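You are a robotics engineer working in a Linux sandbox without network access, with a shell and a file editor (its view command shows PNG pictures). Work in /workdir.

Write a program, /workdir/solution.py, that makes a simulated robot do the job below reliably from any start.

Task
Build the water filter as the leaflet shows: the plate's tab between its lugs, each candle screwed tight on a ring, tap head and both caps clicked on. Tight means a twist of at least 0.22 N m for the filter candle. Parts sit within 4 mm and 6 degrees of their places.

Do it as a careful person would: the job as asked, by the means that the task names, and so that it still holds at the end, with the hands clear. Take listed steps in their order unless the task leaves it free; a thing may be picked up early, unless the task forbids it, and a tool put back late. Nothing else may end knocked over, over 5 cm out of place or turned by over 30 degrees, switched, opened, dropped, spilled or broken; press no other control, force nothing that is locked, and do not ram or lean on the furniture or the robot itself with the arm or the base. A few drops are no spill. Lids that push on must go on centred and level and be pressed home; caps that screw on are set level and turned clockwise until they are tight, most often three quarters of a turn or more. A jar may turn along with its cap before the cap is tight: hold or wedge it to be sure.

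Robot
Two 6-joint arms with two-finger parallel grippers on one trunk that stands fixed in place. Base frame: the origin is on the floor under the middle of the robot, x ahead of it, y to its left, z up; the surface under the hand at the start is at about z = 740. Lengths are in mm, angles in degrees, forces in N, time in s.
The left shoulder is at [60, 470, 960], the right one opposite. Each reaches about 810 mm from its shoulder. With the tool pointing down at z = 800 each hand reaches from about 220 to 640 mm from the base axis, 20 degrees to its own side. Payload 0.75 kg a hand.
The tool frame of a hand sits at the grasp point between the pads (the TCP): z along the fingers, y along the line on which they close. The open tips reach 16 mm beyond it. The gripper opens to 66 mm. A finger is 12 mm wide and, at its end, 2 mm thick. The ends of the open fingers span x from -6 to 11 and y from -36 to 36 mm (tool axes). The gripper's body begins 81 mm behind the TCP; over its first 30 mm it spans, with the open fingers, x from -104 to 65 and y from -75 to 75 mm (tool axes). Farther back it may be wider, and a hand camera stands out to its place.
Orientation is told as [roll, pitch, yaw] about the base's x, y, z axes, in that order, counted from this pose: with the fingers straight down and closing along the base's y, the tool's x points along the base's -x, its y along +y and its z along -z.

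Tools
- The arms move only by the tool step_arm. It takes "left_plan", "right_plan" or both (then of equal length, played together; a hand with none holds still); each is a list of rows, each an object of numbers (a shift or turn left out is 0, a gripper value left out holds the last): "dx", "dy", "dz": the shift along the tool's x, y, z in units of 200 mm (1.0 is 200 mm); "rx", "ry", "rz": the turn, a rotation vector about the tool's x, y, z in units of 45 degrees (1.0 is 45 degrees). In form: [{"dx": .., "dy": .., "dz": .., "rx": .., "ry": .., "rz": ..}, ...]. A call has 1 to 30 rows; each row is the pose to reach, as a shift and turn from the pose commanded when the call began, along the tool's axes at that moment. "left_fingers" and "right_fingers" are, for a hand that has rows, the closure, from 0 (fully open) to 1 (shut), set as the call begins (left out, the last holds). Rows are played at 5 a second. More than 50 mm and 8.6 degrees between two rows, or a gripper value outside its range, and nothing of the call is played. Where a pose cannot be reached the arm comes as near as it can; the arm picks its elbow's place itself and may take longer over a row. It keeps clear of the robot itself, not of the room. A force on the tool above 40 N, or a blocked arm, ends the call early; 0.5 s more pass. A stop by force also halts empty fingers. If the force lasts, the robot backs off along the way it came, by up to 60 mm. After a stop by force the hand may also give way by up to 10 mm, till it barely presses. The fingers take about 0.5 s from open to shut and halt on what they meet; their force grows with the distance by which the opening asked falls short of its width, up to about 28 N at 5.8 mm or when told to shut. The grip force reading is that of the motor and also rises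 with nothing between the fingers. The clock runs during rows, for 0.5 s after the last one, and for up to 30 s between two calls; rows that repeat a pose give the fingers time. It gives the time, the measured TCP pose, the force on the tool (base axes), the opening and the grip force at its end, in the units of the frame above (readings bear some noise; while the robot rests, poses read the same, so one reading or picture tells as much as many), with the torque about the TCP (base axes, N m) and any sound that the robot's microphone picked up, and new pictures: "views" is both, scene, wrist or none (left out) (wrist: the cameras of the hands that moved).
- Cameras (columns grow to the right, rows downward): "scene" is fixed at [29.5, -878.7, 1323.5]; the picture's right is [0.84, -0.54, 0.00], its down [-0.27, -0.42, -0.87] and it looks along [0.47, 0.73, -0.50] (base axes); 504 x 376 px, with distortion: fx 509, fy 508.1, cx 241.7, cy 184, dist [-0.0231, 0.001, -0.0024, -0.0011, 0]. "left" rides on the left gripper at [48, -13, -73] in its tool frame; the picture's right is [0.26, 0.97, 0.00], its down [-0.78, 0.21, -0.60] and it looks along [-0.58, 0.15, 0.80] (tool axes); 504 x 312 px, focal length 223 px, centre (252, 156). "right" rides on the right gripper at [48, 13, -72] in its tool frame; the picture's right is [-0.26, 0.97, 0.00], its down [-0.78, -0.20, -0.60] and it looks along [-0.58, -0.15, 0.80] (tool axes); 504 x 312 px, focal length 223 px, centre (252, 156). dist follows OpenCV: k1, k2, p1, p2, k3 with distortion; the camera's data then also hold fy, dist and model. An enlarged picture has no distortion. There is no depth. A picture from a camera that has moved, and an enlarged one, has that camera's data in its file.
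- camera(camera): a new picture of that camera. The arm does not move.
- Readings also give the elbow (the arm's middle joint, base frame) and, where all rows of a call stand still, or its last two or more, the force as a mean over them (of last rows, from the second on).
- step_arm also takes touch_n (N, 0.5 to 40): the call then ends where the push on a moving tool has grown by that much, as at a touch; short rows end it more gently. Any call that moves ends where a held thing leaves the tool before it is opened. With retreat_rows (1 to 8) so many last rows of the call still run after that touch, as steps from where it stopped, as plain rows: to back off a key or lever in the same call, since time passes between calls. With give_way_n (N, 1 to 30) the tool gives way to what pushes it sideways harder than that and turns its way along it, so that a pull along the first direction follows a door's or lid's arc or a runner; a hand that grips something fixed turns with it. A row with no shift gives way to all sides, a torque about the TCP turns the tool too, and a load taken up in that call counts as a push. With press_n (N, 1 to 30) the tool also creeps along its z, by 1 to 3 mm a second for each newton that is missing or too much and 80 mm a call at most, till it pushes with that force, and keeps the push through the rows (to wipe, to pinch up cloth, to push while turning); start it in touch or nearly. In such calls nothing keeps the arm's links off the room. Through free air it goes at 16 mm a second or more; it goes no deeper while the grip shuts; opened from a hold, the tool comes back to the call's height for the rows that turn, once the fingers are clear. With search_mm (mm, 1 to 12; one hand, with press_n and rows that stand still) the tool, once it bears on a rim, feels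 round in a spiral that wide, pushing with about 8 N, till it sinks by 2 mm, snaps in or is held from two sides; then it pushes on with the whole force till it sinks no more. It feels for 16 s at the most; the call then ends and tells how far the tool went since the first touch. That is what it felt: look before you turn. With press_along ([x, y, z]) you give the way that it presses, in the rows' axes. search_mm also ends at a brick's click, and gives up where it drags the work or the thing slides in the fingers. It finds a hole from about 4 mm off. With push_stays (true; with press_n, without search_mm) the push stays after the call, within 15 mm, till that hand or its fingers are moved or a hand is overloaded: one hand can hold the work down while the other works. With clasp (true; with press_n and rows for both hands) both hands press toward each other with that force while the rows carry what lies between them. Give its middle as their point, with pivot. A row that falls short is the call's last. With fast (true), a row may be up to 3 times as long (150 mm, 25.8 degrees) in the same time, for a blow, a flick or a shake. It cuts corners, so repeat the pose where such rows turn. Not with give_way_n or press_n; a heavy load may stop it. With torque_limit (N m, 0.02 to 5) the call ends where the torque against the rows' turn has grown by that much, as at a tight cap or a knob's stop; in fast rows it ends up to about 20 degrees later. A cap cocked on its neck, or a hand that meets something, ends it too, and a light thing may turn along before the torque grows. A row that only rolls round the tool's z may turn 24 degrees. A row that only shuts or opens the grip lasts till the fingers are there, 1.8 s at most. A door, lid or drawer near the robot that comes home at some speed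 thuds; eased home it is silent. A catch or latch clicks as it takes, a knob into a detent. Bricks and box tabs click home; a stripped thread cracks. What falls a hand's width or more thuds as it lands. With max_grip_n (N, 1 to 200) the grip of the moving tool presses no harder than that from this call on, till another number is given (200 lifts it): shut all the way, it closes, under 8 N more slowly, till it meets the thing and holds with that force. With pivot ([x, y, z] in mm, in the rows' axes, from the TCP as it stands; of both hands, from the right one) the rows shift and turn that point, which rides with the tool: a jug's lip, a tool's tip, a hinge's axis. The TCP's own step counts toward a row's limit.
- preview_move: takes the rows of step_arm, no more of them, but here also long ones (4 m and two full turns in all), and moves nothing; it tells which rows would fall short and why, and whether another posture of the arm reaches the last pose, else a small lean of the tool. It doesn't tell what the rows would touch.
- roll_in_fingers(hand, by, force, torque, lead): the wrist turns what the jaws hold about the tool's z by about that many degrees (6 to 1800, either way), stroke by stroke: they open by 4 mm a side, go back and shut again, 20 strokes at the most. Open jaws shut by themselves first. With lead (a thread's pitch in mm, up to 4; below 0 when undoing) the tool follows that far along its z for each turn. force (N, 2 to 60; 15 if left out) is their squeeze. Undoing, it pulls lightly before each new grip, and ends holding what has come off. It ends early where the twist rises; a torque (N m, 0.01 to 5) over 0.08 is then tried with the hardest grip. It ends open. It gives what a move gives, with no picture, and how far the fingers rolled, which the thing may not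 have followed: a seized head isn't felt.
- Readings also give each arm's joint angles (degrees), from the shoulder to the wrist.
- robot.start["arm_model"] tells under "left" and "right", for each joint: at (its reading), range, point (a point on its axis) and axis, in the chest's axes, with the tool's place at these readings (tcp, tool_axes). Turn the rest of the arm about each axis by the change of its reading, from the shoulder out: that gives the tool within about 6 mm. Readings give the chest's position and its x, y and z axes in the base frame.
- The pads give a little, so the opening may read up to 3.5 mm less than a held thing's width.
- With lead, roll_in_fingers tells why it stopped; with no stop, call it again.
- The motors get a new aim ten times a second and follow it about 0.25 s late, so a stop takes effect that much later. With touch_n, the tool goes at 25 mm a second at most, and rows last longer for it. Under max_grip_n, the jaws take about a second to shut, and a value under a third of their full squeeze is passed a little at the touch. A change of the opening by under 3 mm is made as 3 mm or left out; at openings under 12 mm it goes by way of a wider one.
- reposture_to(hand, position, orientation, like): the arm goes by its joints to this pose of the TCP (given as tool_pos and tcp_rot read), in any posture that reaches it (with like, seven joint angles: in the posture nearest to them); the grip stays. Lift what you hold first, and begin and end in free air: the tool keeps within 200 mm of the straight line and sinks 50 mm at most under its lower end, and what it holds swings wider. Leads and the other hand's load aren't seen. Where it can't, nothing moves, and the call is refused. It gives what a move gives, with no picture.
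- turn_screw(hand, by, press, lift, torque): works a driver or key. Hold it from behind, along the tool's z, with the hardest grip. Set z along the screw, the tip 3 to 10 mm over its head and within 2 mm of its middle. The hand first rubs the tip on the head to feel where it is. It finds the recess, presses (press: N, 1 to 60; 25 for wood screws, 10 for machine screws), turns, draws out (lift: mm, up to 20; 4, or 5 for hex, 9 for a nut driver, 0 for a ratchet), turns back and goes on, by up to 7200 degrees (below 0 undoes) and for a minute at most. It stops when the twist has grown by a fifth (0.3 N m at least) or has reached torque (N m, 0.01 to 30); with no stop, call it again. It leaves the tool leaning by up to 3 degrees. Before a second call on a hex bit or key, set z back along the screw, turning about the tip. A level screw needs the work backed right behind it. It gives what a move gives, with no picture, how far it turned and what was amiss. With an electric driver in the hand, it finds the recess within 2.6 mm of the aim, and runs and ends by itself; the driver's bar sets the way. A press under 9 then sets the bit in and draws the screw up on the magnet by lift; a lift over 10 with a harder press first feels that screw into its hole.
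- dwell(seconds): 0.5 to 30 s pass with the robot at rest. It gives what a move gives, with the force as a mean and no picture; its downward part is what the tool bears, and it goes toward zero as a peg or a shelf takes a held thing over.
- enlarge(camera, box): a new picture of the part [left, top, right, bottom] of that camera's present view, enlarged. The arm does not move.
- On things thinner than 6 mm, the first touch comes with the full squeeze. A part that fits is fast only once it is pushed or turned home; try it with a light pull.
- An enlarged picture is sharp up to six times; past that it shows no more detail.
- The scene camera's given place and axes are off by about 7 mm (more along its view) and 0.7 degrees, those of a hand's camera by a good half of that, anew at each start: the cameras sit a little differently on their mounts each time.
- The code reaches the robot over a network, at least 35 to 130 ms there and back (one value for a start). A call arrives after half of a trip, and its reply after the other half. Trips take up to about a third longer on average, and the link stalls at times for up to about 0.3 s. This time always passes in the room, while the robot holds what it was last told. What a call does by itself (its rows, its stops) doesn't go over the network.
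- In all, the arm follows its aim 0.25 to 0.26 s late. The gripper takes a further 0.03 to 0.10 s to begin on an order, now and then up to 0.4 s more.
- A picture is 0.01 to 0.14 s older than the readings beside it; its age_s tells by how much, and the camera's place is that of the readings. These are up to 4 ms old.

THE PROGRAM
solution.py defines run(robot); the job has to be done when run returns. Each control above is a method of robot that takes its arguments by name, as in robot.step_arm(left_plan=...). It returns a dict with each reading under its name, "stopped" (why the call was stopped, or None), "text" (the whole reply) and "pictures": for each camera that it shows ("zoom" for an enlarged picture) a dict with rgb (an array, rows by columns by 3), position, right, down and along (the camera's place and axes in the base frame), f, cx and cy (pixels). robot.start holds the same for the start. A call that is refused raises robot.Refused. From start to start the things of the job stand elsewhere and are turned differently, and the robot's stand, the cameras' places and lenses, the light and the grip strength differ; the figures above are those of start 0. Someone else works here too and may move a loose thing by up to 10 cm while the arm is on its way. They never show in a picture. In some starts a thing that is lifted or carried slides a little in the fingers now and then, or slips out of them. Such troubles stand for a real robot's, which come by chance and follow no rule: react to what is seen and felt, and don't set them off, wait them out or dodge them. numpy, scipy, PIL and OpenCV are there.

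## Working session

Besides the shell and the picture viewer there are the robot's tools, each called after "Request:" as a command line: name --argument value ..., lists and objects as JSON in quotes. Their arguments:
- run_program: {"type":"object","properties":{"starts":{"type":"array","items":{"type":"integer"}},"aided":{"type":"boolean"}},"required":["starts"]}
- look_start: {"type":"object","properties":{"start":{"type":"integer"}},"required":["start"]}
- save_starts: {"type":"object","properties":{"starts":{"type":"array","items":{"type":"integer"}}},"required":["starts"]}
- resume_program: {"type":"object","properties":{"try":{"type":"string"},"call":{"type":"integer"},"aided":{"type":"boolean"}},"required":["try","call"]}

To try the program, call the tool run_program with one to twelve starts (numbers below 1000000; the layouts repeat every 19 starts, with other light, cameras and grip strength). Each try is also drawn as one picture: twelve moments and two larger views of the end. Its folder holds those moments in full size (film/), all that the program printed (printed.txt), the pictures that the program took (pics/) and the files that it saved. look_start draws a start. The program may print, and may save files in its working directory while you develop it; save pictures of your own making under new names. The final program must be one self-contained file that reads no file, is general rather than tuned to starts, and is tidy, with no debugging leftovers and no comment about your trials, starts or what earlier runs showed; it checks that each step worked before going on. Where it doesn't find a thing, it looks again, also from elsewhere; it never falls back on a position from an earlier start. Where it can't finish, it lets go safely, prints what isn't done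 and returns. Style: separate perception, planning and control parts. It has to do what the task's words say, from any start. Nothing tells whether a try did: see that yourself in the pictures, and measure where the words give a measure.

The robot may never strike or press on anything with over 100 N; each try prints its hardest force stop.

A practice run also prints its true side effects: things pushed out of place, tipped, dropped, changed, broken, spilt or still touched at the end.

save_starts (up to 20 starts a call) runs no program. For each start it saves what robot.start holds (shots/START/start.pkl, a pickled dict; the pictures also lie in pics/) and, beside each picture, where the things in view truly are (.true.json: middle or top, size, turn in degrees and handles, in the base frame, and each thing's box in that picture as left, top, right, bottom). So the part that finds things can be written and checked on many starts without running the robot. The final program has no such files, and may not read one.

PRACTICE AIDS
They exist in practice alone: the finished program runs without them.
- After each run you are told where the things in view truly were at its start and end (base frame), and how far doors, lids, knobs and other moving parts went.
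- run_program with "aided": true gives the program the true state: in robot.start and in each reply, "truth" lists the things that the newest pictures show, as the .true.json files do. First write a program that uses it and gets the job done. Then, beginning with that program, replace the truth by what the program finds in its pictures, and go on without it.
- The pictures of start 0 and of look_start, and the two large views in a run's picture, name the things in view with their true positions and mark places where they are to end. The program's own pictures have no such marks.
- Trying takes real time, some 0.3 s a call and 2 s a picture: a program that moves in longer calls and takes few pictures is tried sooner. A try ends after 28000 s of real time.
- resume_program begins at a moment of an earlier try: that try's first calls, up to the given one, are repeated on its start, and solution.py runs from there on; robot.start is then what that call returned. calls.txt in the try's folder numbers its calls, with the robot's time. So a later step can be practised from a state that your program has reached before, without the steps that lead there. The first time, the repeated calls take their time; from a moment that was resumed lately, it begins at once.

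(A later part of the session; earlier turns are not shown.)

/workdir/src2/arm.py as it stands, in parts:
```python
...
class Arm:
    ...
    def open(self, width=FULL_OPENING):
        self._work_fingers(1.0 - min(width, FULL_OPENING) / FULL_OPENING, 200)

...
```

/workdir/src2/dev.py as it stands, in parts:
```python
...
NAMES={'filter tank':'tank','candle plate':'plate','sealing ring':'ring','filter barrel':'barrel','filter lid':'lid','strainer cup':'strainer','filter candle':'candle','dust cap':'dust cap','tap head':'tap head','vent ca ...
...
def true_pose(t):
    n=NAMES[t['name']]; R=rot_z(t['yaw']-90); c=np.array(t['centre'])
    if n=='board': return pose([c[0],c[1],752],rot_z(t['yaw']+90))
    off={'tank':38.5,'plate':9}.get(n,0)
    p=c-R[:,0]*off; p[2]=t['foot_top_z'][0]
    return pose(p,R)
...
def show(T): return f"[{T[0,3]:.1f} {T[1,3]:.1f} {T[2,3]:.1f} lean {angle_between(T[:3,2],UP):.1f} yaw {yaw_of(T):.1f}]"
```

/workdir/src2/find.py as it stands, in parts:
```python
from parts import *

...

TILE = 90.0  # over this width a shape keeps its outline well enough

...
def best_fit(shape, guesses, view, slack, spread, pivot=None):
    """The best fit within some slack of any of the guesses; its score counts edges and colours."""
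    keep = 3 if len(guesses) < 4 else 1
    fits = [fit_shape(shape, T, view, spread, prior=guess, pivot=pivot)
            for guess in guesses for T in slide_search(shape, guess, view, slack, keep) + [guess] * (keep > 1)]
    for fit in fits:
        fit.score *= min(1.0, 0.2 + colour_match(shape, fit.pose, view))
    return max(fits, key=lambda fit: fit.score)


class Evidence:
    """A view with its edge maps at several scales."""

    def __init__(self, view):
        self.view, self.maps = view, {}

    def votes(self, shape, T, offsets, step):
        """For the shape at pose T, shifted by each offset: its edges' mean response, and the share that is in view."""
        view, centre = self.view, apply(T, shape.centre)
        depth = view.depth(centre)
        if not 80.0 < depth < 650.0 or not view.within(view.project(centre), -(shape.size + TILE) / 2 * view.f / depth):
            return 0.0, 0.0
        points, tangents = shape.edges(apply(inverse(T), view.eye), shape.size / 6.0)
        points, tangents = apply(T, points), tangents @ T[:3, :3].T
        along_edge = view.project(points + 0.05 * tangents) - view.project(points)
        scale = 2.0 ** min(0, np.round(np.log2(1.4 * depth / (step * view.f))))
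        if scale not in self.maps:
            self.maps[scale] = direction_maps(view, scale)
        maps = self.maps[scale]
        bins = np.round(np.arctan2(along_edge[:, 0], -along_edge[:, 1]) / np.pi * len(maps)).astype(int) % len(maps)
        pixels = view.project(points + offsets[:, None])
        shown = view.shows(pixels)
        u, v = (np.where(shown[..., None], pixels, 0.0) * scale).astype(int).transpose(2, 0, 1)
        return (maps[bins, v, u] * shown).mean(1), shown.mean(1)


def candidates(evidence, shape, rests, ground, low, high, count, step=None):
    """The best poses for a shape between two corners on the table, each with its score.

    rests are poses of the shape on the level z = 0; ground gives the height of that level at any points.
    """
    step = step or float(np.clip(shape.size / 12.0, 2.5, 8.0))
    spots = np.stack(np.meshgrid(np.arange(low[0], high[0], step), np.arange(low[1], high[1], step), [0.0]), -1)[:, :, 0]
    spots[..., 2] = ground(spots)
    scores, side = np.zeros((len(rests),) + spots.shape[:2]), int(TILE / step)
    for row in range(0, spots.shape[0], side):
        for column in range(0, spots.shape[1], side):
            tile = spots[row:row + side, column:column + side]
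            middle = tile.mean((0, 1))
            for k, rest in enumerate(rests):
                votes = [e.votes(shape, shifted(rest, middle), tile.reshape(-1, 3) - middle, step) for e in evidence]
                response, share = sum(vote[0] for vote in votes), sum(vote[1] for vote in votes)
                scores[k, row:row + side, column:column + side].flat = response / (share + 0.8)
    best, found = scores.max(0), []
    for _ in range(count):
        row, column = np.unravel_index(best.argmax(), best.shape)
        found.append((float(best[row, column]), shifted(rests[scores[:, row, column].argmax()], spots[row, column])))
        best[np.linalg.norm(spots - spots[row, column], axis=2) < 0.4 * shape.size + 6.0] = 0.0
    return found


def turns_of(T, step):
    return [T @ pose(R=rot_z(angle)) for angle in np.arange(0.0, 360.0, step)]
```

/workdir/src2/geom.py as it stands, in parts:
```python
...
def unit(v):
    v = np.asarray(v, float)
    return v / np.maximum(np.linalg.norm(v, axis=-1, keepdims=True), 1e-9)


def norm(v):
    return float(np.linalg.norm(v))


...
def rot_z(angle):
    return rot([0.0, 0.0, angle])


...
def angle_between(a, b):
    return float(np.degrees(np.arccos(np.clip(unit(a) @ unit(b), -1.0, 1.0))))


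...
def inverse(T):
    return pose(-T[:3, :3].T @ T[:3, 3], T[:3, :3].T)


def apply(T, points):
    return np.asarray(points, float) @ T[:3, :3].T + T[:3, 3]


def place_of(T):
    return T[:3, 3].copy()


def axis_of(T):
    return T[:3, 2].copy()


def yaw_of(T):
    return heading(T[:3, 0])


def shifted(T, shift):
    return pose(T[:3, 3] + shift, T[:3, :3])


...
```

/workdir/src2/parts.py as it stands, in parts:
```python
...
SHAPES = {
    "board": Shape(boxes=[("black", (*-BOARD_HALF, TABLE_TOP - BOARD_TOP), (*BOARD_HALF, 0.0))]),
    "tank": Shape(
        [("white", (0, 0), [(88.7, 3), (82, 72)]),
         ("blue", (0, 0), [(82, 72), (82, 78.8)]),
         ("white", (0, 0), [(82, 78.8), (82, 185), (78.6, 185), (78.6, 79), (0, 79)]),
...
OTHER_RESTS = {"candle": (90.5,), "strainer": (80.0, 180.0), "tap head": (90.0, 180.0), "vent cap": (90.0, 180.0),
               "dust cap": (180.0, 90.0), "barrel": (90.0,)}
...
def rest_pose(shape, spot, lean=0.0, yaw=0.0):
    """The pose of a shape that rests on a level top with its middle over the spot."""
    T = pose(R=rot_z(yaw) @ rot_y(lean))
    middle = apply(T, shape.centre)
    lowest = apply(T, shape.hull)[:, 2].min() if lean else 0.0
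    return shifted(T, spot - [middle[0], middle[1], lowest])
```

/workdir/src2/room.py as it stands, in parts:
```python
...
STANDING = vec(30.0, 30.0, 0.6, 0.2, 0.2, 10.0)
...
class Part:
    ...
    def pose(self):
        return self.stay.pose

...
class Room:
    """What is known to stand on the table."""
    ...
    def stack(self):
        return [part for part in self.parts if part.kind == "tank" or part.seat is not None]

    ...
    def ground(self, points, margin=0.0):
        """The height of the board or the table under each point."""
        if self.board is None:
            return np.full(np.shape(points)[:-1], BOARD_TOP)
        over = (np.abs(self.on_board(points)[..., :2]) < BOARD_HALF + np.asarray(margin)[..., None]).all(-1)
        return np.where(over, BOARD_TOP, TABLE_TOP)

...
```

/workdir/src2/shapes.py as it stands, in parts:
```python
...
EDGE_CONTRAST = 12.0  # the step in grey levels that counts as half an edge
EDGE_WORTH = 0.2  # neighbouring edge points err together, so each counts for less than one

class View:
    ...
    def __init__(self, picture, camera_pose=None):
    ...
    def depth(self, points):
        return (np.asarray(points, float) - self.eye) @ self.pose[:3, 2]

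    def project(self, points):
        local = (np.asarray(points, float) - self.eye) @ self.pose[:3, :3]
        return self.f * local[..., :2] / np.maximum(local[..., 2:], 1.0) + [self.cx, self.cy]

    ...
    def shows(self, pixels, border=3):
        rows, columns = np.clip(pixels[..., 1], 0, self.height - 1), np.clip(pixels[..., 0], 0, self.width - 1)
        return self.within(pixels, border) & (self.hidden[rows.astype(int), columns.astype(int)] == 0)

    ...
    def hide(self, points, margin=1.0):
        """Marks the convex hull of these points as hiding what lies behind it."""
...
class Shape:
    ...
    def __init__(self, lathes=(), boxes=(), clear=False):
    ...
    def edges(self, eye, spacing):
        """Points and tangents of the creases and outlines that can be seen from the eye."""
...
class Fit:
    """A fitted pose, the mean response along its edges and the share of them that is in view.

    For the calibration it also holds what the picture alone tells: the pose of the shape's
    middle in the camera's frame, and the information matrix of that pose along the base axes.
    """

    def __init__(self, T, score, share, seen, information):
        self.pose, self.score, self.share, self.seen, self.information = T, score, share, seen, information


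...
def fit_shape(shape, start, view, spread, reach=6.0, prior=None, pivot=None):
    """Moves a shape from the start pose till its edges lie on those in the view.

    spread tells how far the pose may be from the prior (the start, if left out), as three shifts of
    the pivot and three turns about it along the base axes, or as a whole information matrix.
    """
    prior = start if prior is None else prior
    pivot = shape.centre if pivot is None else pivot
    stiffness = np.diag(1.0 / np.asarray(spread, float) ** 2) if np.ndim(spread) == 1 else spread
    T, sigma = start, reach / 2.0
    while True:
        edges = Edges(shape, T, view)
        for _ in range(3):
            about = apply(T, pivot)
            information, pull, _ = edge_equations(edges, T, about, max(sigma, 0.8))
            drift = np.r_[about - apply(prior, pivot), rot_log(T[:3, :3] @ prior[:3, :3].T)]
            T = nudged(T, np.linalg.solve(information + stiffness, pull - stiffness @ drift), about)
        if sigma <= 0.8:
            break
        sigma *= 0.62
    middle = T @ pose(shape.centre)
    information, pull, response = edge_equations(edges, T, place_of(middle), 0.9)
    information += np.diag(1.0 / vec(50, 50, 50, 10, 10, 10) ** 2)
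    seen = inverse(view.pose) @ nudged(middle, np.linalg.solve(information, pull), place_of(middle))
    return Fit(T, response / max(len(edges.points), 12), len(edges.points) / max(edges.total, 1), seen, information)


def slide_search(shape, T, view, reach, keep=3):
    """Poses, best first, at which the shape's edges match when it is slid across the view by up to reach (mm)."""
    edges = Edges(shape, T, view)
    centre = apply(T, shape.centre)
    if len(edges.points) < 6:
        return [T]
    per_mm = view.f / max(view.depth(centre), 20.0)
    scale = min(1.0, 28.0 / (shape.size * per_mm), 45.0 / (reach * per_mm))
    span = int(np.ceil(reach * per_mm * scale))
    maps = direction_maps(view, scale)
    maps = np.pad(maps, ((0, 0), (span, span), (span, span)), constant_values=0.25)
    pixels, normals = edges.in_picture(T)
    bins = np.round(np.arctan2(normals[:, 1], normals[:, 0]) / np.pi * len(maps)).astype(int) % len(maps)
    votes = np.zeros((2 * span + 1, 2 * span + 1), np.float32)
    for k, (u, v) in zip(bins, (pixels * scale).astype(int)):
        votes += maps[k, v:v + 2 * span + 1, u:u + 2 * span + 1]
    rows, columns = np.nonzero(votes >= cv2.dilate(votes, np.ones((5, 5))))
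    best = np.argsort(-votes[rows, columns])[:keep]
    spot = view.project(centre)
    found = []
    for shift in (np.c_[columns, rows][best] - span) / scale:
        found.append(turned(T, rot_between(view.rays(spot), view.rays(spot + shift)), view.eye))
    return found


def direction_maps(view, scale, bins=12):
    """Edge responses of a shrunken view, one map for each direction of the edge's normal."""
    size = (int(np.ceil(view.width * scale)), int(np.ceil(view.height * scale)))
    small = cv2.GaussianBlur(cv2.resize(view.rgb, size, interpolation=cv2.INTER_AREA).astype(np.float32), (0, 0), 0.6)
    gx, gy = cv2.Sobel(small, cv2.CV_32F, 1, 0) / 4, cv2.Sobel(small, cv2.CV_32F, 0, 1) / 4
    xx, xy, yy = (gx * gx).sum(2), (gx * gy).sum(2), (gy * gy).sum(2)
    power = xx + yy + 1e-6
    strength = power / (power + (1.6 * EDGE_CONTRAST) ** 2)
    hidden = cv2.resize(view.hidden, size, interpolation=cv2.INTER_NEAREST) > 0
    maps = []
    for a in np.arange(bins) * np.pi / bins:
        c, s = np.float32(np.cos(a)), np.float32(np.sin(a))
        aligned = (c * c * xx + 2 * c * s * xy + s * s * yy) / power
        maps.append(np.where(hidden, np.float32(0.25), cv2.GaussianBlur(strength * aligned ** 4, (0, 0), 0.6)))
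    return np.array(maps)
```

```bash
cd /workdir; for d in runs/034*; do cat $d/log.txt | cut -c1-200; done
```

```text
[(0.22, '[484.0 -78.0 752.0 lean 0.0 yaw 0.0]'), (0.18, '[468.0 98.0 752.0 lean 0.0 yaw 90.0]'), (0.17, '[476.0 -286.0 752.0 lean 0.0 yaw 0.0]')]
  m1 tank 0.59/0.97 d [   7.    18.     0.2   -5.1    7.4 -177.3]
[[5.9 4.  4.  3.9 3.7 3.5 3.4 3.3 3.5 3.8 3.7 3.8 4.  5.1 5.5 5.4 5.3 5.6 5.5 5.4 5.4 5.2 4.2 4.1 4.  4.  4.3 3.8 3.7 3.8]
 [8.7 7.3 5.8 5.3 5.  5.8 5.8 6.  5.7 6.  6.1 6.  6.7 7.3 7.9 7.4 7.8 7.2 7.  7.6 7.2 7.7 7.  6.2 7.3 7.8 8.8 8.3 8.7 8.6]]
  m2 tank 0.59/0.97 d [-0.   0.1 -0.   0.   0.   0. ]
[491.0 -59.9 752.2 lean 5.8 yaw -177.3] [521.5 -92.7 752.0 lean 0.0 yaw -178.0]
  m3 tank 0.63/0.85 d [ 3.1 -3.  -2.2 -0.1 -0.   0.1]
  m4 tank 0.61/0.96 d [ 9.5 -9.5 -1.  -1.6  0.3  0. ]
  m5 tank 0.60/0.87 d [ 2.8  3.1  5.6  1.   0.4 -0.2]
  m6 tank 0.61/0.97 d [ 0.2 -0.1  0.3 -0.  -0.1  0.1]
  m7 tank 0.63/0.96 d [-0.3 -0.7 -0.1 -0.   0.3 -0. ]
[ 0.7 -0.5 -0.2 -5.7  1.   0.5 -1.3  0.8 -1.4 -0.4  0.5 -1.  -2.6  6.2  0.1 -0.3 -0.1]
  m8 tank 0.66/0.75 d [-10.6   7.4   0.4  -1.    0.8   0.2]
  m9 tank 0.61/0.84 d [-2.1 -3.1  2.1 -0.7  0.4 -0.4]
  m10 tank 0.68/0.84 d [ 1.4  1.  -0.1  0.3 -0.1  0. ]
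  m11 tank 0.60/0.93 d [-0.2 -0.5 -0.3 -0.2  0.  -0.2]
  m12 tank 0.66/0.96 d [-0.2  0.5 -0.5  0.1  0.1 -0. ]
[ 0.8  0.1 -0.2 -1.7 -0.3  1.   0.4 -2.5  1.   0.3 -0.   1.4  1.3  0.5  0.4 -0.1 -0.1]
[(0.23, '[636.0 58.0 752.0 lean 0.0 yaw 180.0]'), (0.16, '[524.0 186.0 752.0 lean 0.0 yaw -90.0]'), (0.15, '[444.0 -14.0 752.0 lean 0.0 yaw -90.0]')]
  m1 tank 0.60/0.90 d [-0.6 14.5 -5.7 -1.3 -0.1 -2.8]
[[6.  4.4 4.1 3.9 3.7 3.5 3.6 3.3 3.2 3.6 3.6 3.5 3.6 3.9 4.6 5.2 5.  5.1 5.5 5.4 5.3 5.5 5.2 4.7 4.4 4.3 4.3 4.  3.7 3.8]
 [8.5 7.7 5.8 5.3 5.3 5.4 5.5 6.  6.2 6.  6.3 6.5 7.4 7.3 7.5 7.7 7.7 7.7 8.  8.1 7.9 7.4 7.5 7.1 6.5 7.1 7.9 8.4 8.6 8.9]]
  m2 tank 0.60/0.90 d [ 0.  -0.  -0.1 -0.  -0.  -0. ]
[635.4 72.5 746.2 lean 1.3 yaw 177.2] [623.5 96.7 752.0 lean 0.0 yaw -179.0]
  m3 tank 0.64/0.72 d [-5.5  8.2 -0.   0.4  0.2  0.8]
  m4 tank 0.57/0.74 d [-8.2  6.3  0.   0.1  0.6  0.9]
  m5 tank 0.58/0.79 d [-3.1  3.4 -0.2  0.5  0.7  0.9]
  m6 tank 0.58/0.89 d [-0.8  1.3  1.6 -0.1  0.   0.4]
  m7 tank 0.62/0.88 d [-0.7 -0.2  0.4  0.1  0.3  0.2]
[-0.5 -0.4  0.5  2.6 -1.3 -4.   0.5 -0.5  0.7 -0.3 -0.1 -0.1  3.7  9.6 -0.1  0.3  0.1]
  m8 tank 0.58/0.81 d [-6.4 -3.8 -1.4 -0.5  0.8 -0.8]
  m9 tank 0.58/0.82 d [ 2.5 -1.1  1.1 -0.6 -0.2 -0.5]
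  m10 tank 0.63/0.96 d [ 0.8 -0.1 -0.4  0.1  0.3  0.2]
  m11 tank 0.59/0.91 d [ 0.6 -0.5 -0.6 -0.3 -0.   0. ]
  m12 tank 0.61/0.96 d [-1.1 -0.1 -0.7  0.2  0.4 -0. ]
[ 0.4 -0.   0.1 -1.3 -0.4  1.4 -1.  -0.1  0.6  0.3 -0.1 -0.1 -2.6 -8.5 -0.1 -0.2 -0.2]
[(0.25, '[476.0 58.0 752.0 lean 0.0 yaw 0.0]'), (0.21, '[500.0 -158.0 752.0 lean 0.0 yaw 0.0]'), (0.15, '[356.0 -30.0 752.0 lean 0.0 yaw 0.0]')]
  m1 tank 0.69/1.00 d [12.  -4.7  0.3 -2.3 -3.4 -0.3]
[[6.9 6.4 6.6 6.7 6.6 6.5 6.6 6.8 6.  5.  4.5 4.9 4.9 4.5 4.1 4.1 4.3 4.4 4.6 4.8 4.3 4.3 4.  4.3 4.1 4.5 4.4 4.5 4.5 5.2]
 [9.4 8.6 8.1 8.3 8.1 8.2 8.  8.  9.1 8.6 8.5 8.7 8.9 8.2 6.7 5.8 5.6 5.5 5.9 5.4 5.4 5.5 5.6 6.2 6.  6.8 6.4 6.5 7.2 7.9]]
  m2 tank 0.69/1.00 d [ 0.  -0.  -0.1 -0.  -0.   0. ]
[488.1 53.3 752.3 lean 4.1 yaw -0.2] [472.6 61.0 752.0 lean 0.0 yaw -3.0]
  m3 tank 0.67/0.84 d [ 0.1 -2.8 -2.5 -0.5 -0.4  0.2]
  m4 tank 0.67/0.87 d [-4.7  6.3  1.7  0.8  0.   0.3]
  m5 tank 0.65/0.86 d [0.4 0.2 0.3 0.2 0.1 0.5]
  m6 tank 0.65/0.96 d [-0.8  0.6  0.1  0.  -0.   0.1]
  m7 tank 0.62/0.98 d [-0.5 -0.5  0.7 -0.   0.2 -0.1]
[-0.4 -0.1 -0.1  3.4  0.3  2.5  0.9 -0.3  0.3  0.1  0.2 -0.4 -4.7  4.3 -0.1  0.2  0.2]
  m8 tank 0.70/0.89 d [  9.4 -29.7   5.6  -2.8  -1.   -0.4]
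  m9 tank 0.67/0.81 d [-0.4  1.5  1.1 -0.1  0.2 -0.2]
  m10 tank 0.67/0.79 d [ 1.6 -0.6  0.4 -0.  -0.4 -0.2]
  m11 tank 0.65/0.95 d [-0.2  0.3 -0.5 -0.  -0.1  0.2]
  m12 tank 0.75/0.89 d [ 0.1 -1.2  1.1 -0.1  0.2 -0. ]
[ 0.   0.1 -0.6 -1.1  2.8  0.1 -0.1  1.6  0.2  0.3  0.2 -2.6  2.6  5.4 -0.   0.1  0.2]
```

```bash
cd /workdir; python3 - <<'EOF'
import sys,glob; sys.path[:0]=['/workdir/src2']
from dev import *
seen=set()
for s in range(19):
    ts=[]
    for f in glob.glob(f'shots/{s}/pics/*true.json'): ts+=json.load(open(f))['things']
    b=true_pose([t for t in ts if 'board' in t['name']][0])
    l=[t for t in ts if 'leaflet' in t['name']]
    if l: print(s,apply(inverse(b),l[0]['centre']),l[0]['size'],l[0]['yaw'],l[0].get('tilt'),l[0]['foot_top_z'],end=' | ')
    o={t['name']:t['centre'] for t in ts if t['name'] not in NAMES and 'leaflet' not in t['name']}
    print(s,min([(round(abs(c[1]-b[1,3])),n,c) for n,c in o.items()],default=''))
EOF
cd src2; python3 - <<'EOF'
s=open('shapes.py').read()
s=s.replace('''    def __init__(self, T, score, share, seen, information):
        self.pose, self.score, self.share, self.seen, self.information = T, score, share, seen, information
''','''    def __init__(self, T, score, count, share, seen, information):
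        self.pose, self.score, self.count, self.share, self.seen, self.information = T, score, count, share, seen, information

    @property
    def gain(self):
        """How much more of the picture's edges the fit explains than chance would."""
        return (self.score - CHANCE) * self.count
''')
s=s.replace('''    return Fit(T, response / max(len(edges.points), 12), len(edges.points) / max(edges.total, 1), seen, information)''','''    count = len(edges.points)
    return Fit(T, response / max(count, 12), count, count / max(edges.total, 1), seen, information)''')
s=s.replace('''EDGE_WORTH = 0.2 ''','''CHANCE = 0.25  # the mean response along edges that are not there, in a busy picture
EDGE_WORTH = 0.2 ''')
s=s.replace("constant_values=0.25","constant_values=CHANCE").replace("np.float32(0.25)","np.float32(CHANCE)")
s=s.replace('"""A fitted pose, the mean response along its edges and the share of them that is in view.','"""A fitted pose, the mean response along its edges, and how many and what share of them are in view.')
open('shapes.py','w').write(s)
s=open('find.py').read()
s=s.replace("return max(fits, key=lambda fit: fit.score)","return max(fits, key=lambda fit: fit.gain)")
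open('find.py','w').write(s)
EOF
cat > /tmp/t3.py <<'EOF'
import sys; sys.path[:0]=['/workdir/src2','/workdir']
from dev import *; from find import *
def load(run):
    d=pickle.load(open(f'/workdir/runs/{run}/survey.pkl','rb'))
    for x in d['shots']: v=x['view']; v.smooth=cv2.GaussianBlur(v.rgb.astype(np.float32),(0,0),.7)
    return d
if __name__=='__main__':
  for s in (0,2,6):
    d=load(f'034_start{s}'); sh=SHAPES['tank']
    for k in (0,1,2,15):
        v=d['shots'][k]['view']; fs=[best_fit(sh,[T]*4,v,3,[30,30,30,5,5,8]) for T in turns_of(d['tank'],24)]
        print(s,k,np.array([f.gain for f in fs]).round())
EOF
python3 /tmp/t3.py
```

```text
0 
1 
2 
3 
4 
5 
6 
7 
8 
9 
10 
11 
12 
13 
14 
15 
16 
17 
18 
0 0 [52.  2.  1. -4.  6. 14. 29. 29. 30. 26. 27. 15.  3. 15. 17.]
0 1 [55. 13.  3.  5.  7. 18. 32. 34. 40. 29. 36. 20. 23. 25. 18.]
0 2 [58. 18. 10. 15. 24. 25. 30. 34. 27.  9. 11. 10.  7.  7.  4.]
0 15 [56. 26. 14. 22. 32. 36. 35. 36. 35. 28. 14.  8. 11. 13. 18.]
2 0 [ 29.  -8. -12. -10.  -5.  -1.  -1.   3.   9.   9.   8.   5.  -3.  -5.  -2.]
2 1 [44. 16. 11.  8.  4. 10. 11. 25. 25. 29. 26. 25. 11. 20. 24.]
2 2 [48. 10.  5. 10. 20. 17. 28. 29. 31. 35. 39. 23. 21. 27. 34.]
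2 15 [55. 18. 14. 19. 24. 31. 34. 34. 31. 31. 32. 14.  5. 10. 16.]
6 0 [42. 36. 33. 32. 31. 20. 22. 20.  6.  2.  3.  5. 12. 19. 23.]
6 1 [43. 36. 31. 32. 35. 24. 16. 16. 12. 14. 16. 10.  8. 12. 25.]
6 2 [43. 34. 34. 23. 34. 37. 27. 16.  2.  3. 19. 28. 28. 34. 37.]
6 15 [40. 28. 17.  9.  7. 13. 16. 15. 12. 14. 28. 33. 31. 31. 32.]
```

```bash
cd /workdir/src2; python3 - <<'EOF'
s=open('find.py').read()
s=s.replace('''        """For the shape at pose T, shifted by each offset: its edges' mean response, and the share that is in view."""''','''        """For the shape at pose T, shifted by each offset: how much more response its edges have than a plain top."""''')
s=s.replace("            return 0.0, 0.0\n","            return np.zeros(len(offsets))\n")
s=s.replace("return (maps[bins, v, u] * shown).mean(1), shown.mean(1)","return ((maps[bins, v, u] - PLAIN) * shown).sum(1)")
s=s.replace('''                votes = [e.votes(shape, shifted(rest, middle), tile.reshape(-1, 3) - middle, step) for e in evidence]
                response, share = sum(vote[0] for vote in votes), sum(vote[1] for vote in votes)
                scores[k, row:row + side, column:column + side].flat = response / (share + 0.8)
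''','''                votes = sum(e.votes(shape, shifted(rest, middle), tile.reshape(-1, 3) - middle, step) for e in evidence)
                scores[k, row:row + side, column:column + side] = votes.reshape(tile.shape[:2])
''')
s=s.replace("0.4 * shape.size + 6.0] = 0.0","0.4 * shape.size + 6.0] = -np.inf")
s=s.replace("TILE = 90.0 ","PLAIN = 0.13  # the mean of an edge map where there is nothing in particular\nTILE = 90.0 ")
open('find.py','w').write(s)
EOF
cat > /tmp/t4.py <<'EOF'
from t3 import *
from room import *
for run in sys.argv[1:]:
    d=load(run); ev=[Evidence(x['view']) for x in d['shots']]; room=Room(); t0=time.time()
    tr=[t for t in d['truth0'] if t['name'] in NAMES]
    b=candidates(ev[1:],SHAPES['board'],[pose(R=rot_z(a)) for a in np.arange(-9,10,2.)],room.ground,d['tank'][:2,3]-[250,200],d['tank'][:2,3]+[150,200],2)
    p=place_of(b[0][1]); b2=candidates(ev[1:],SHAPES['board'],[b[0][1]*0+pose(R=rot_z(yaw_of(b[0][1])+a)) for a in np.arange(-1.5,1.6,.3)],room.ground,p-10,p+10,1,2.)
    print(run,[(round(c),show(T)) for c,T in b+b2],show(true_pose([t for t in tr if 'board' in t['name']][0])),'%.1f s'%(time.time()-t0))
    room.board=Part('board',b2[0][1],STANDING); c=place_of(room.board.pose); lo,hi=c-[200,520,0],c+[200,520,0]
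    def mask(shape,T):
        for e in ev: e.view.hide(apply(T,shape.hull),2.); e.view.blockers.append((shape,T))
    mask(SHAPES['tank'],d['tank'])
    for kind,n in (('plate',1),('lid',1),('candle',3),('barrel',1),('ring',3),('dust cap',1),('tap head',1),('strainer',1),('vent cap',1)):
        sh=SHAPES[kind]; t0=time.time(); rests=[pose()]
        if kind in('candle','strainer'): rests+=[rest_pose(sh,vec(0,0,0),OTHER_RESTS[kind][0],a) for a in range(0,360,20 if kind=='candle' else 40)]
        found=candidates(ev,sh,rests,room.ground,lo,hi,n+2); out=[]
        for sc,T in found:
            m=apply(T,sh.centre); miss=min(norm(m[:2]-(t['centre'][:2] if kind!='plate' else true_pose(t)[:2,3])) for t in tr if NAMES[t['name']]==kind)
            out.append('%.0f(%.0f mm,%.0f)'%(sc,miss,angle_between(axis_of(T),UP)))
        print('  ',kind,*out,'%.1f s'%(time.time()-t0))
        if not sh.clear:
            for sc,T in found[:n]: mask(sh,T)
EOF
cd /tmp; python3 t4.py 034_start0 034_start2 034_start6
```

```text
Still running in the background as job /tmp/bash_jobs.1000/dde8e3db9562 (pid 4662).
```

```bash
cat /tmp/bash_jobs.1000/dde8e3db9562/stdout /tmp/bash_jobs.1000/dde8e3db9562/stderr; top -bn1 | head -12; free -m
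```

```text
top - 04:28:04 up  3:25,  0 users,  load average: 1.29, 1.09, 0.69
Tasks: 84 total, 2 running, 82 sleep, 0 d-sleep, 0 stopped, 0 zombie
%Cpu(s): 29.5 us,  2.3 sy,  0.0 ni, 34.1 id,  0.0 wa,  0.0 hi,  2.3 si, 31.8 st 
MiB Mem :   3984.7 total,   3278.5 free,    736.0 used,    188.6 buff/cache     
MiB Swap:      0.0 total,      0.0 free,      0.0 used.   3248.8 avail Mem 

  PID USER      PR  NI    VIRT    RES    SHR S  %CPU  %MEM     TIME+ COMMAND
 4666 agent     20   0  856588 470552  46616 R  53.0  11.5   9:21.81 python3.13
    1 root      10 -10   65668  13388   9900 S   0.0   0.3   0:57.89 process_a+
    2 root      20   0       0      0      0 S   0.0   0.0   0:00.00 kthreadd
    3 root      20   0       0      0      0 S   0.0   0.0   0:00.00 pool_work+
    4 root       0 -20       0      0      0 I   0.0   0.0   0:00.00 kworker/R+
               total        used        free      shared  buff/cache   available
Mem:            3984         735        3278          13         188        3248
Swap:              0           0           0
```

```bash
kill -- -$(cat /tmp/bash_jobs.1000/dde8e3db9562/pid); cd /workdir/src2; python3 - <<'EOF'
s=open('find.py').read()
a=s.index("class Evidence"); b=s.index("def turns_of")
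s=s[:a]+'''@functools.lru_cache(maxsize=4000)
def outline_from(shape, direction):
    return shape.edges(shape.centre + unit(direction) * max(350.0, 3.0 * shape.size), shape.size / 6.0)


class Evidence:
    """A view with its edge maps at several scales."""

    def __init__(self, view):
        self.view, self.maps = view, {}

    def worth(self, points):
        """How well the view shows some points."""
        depths = self.view.depth(points)
        return float((self.view.shows(self.view.project(points)) * (depths > 60.0) / np.maximum(depths, 300.0)).mean())

    def votes(self, shape, T, offsets, step):
        """For the shape at pose T, shifted by each offset: how much more response its edges have than a plain top."""
        view = self.view
        points, tangents = outline_from(shape, tuple(np.round(7.0 * unit(apply(inverse(T), view.eye) - shape.centre))))
        points, tangents = apply(T, points), tangents @ T[:3, :3].T
        along_edge = view.project(points + 0.05 * tangents) - view.project(points)
        scale = 2.0 ** np.clip(np.round(np.log2(1.4 * norm(place_of(T) - view.eye) / (step * view.f))), -4, 0)
        if scale not in self.maps:
            self.maps[scale] = direction_maps(view, scale)
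        maps = self.maps[scale]
        bins = np.round(np.arctan2(along_edge[:, 0], -along_edge[:, 1]) / np.pi * len(maps)).astype(int) % len(maps)
        pixels = view.project(points + offsets[:, None])
        shown = view.shows(pixels)
        u, v = (np.where(shown[..., None], pixels, 0.0) * scale).astype(int).transpose(2, 0, 1)
        return ((maps[bins, v, u] - PLAIN) * shown).sum(1)


def best_views(evidence, points, count):
    worths = [e.worth(points) for e in evidence]
    return [evidence[k] for k in np.argsort(worths)[::-1][:count] if worths[k] > 0.0]


def candidates(evidence, shape, rests, ground, low, high, count, step=None, views=5):
    """The best poses for a shape between two corners on the table, each with its score.

    rests are poses of the shape on the level z = 0; ground gives the height of that level at any points.
    """
    step = step or float(np.clip(shape.size / 10.0, 2.5, 8.0))
    spots = np.stack(np.meshgrid(np.arange(low[0], high[0], step), np.arange(low[1], high[1], step), [0.0]), -1)[:, :, 0]
    spots[..., 2] = ground(spots)
    scores, side = np.zeros((len(rests),) + spots.shape[:2]), int(TILE / step)
    for row in range(0, spots.shape[0], side):
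        for column in range(0, spots.shape[1], side):
            tile = spots[row:row + side, column:column + side]
            middle = tile.mean((0, 1))
            offsets = tile.reshape(-1, 3) - middle
            for e in best_views(evidence, middle + (shape.hull[::7] + offsets[::29, None]).reshape(-1, 3), views):
                votes = [e.votes(shape, shifted(rest, middle), offsets, step) for rest in rests]
                scores[:, row:row + side, column:column + side] += np.reshape(votes, (-1,) + tile.shape[:2])
    best, found = scores.max(0), []
    for _ in range(count):
        row, column = np.unravel_index(best.argmax(), best.shape)
        found.append((float(best[row, column]), shifted(rests[scores[:, row, column].argmax()], spots[row, column])))
        best[np.linalg.norm(spots - spots[row, column], axis=2) < 0.4 * shape.size + 6.0] = -np.inf
    return found


'''+s[b:]
s=s.replace("from parts import *","import functools\nfrom parts import *")
open('find.py','w').write(s)
EOF
cd /tmp; sed -i "s/d\['tank'\]\[:2,3\]+\[150,200\],2)/d['tank'][:2,3]+[150,200],2,views=12)/; s/p-10,p+10,1,2.)/p-10,p+10,1,2.,20)/" t4.py; timeout 500 python3 -u t4.py 034_start0 034_start2
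```

```text
034_start0 [(73, '[444.7 -95.6 752.0 lean 0.0 yaw 1.0]'), (35, '[452.7 -287.6 752.0 lean 0.0 yaw 1.0]'), (86, '[450.7 -97.6 752.0 lean 0.0 yaw 1.9]')] [451.0 -95.0 752.0 lean 0.0 yaw 2.0] 2.7 s
   plate 268(3 mm,0) 205(201 mm,0) 95(587 mm,0) 1.1 s
   lid 216(5 mm,0) 76(660 mm,0) 72(152 mm,0) 0.5 s
   candle 112(6 mm,90) 110(2 mm,90) 99(19 mm,90) 71(534 mm,0) 61(12 mm,90) 7.0 s
   barrel 227(1 mm,0) 67(574 mm,0) 49(577 mm,0) 0.7 s
   ring 165(3 mm,0) 156(3 mm,0) 152(3 mm,0) 67(215 mm,0) 51(597 mm,0) 4.2 s
   dust cap 261(3 mm,0) 77(369 mm,0) 35(358 mm,0) 2.4 s
   tap head 191(4 mm,0) 59(441 mm,0) 56(435 mm,0) 3.4 s
   strainer 126(8 mm,0) 89(24 mm,80) 84(348 mm,80) 40.4 s
   vent cap 158(3 mm,0) 51(360 mm,0) 36(58 mm,0) 2.5 s
034_start2 [(92, '[550.2 100.4 752.0 lean 0.0 yaw 1.0]'), (65, '[550.2 292.4 752.0 lean 0.0 yaw 1.0]'), (105, '[554.2 98.4 752.0 lean 0.0 yaw 1.6]')] [554.0 95.0 752.0 lean 0.0 yaw 1.0] 2.8 s
   plate 281(5 mm,0) 209(269 mm,0) 80(271 mm,0) 1.0 s
   lid 203(12 mm,0) 90(242 mm,0) 61(254 mm,0) 0.5 s
   candle 160(5 mm,0) 118(6 mm,0) 114(17 mm,90) 79(45 mm,90) 76(560 mm,0) 6.6 s
   barrel 252(8 mm,0) 57(561 mm,0) 56(422 mm,0) 0.4 s
   ring 157(4 mm,0) 153(3 mm,0) 128(6 mm,0) 86(561 mm,0) 73(574 mm,0) 2.0 s
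   dust cap 252(5 mm,0) 100(331 mm,0) 62(349 mm,0) 1.9 s
   tap head 205(4 mm,0) 90(378 mm,0) 86(396 mm,0) 2.5 s
   strainer 284(6 mm,0) 156(25 mm,80) 97(43 mm,80) 22.5 s
   vent cap 154(4 mm,0) 60(381 mm,0) 50(47 mm,0) 1.6 s
```

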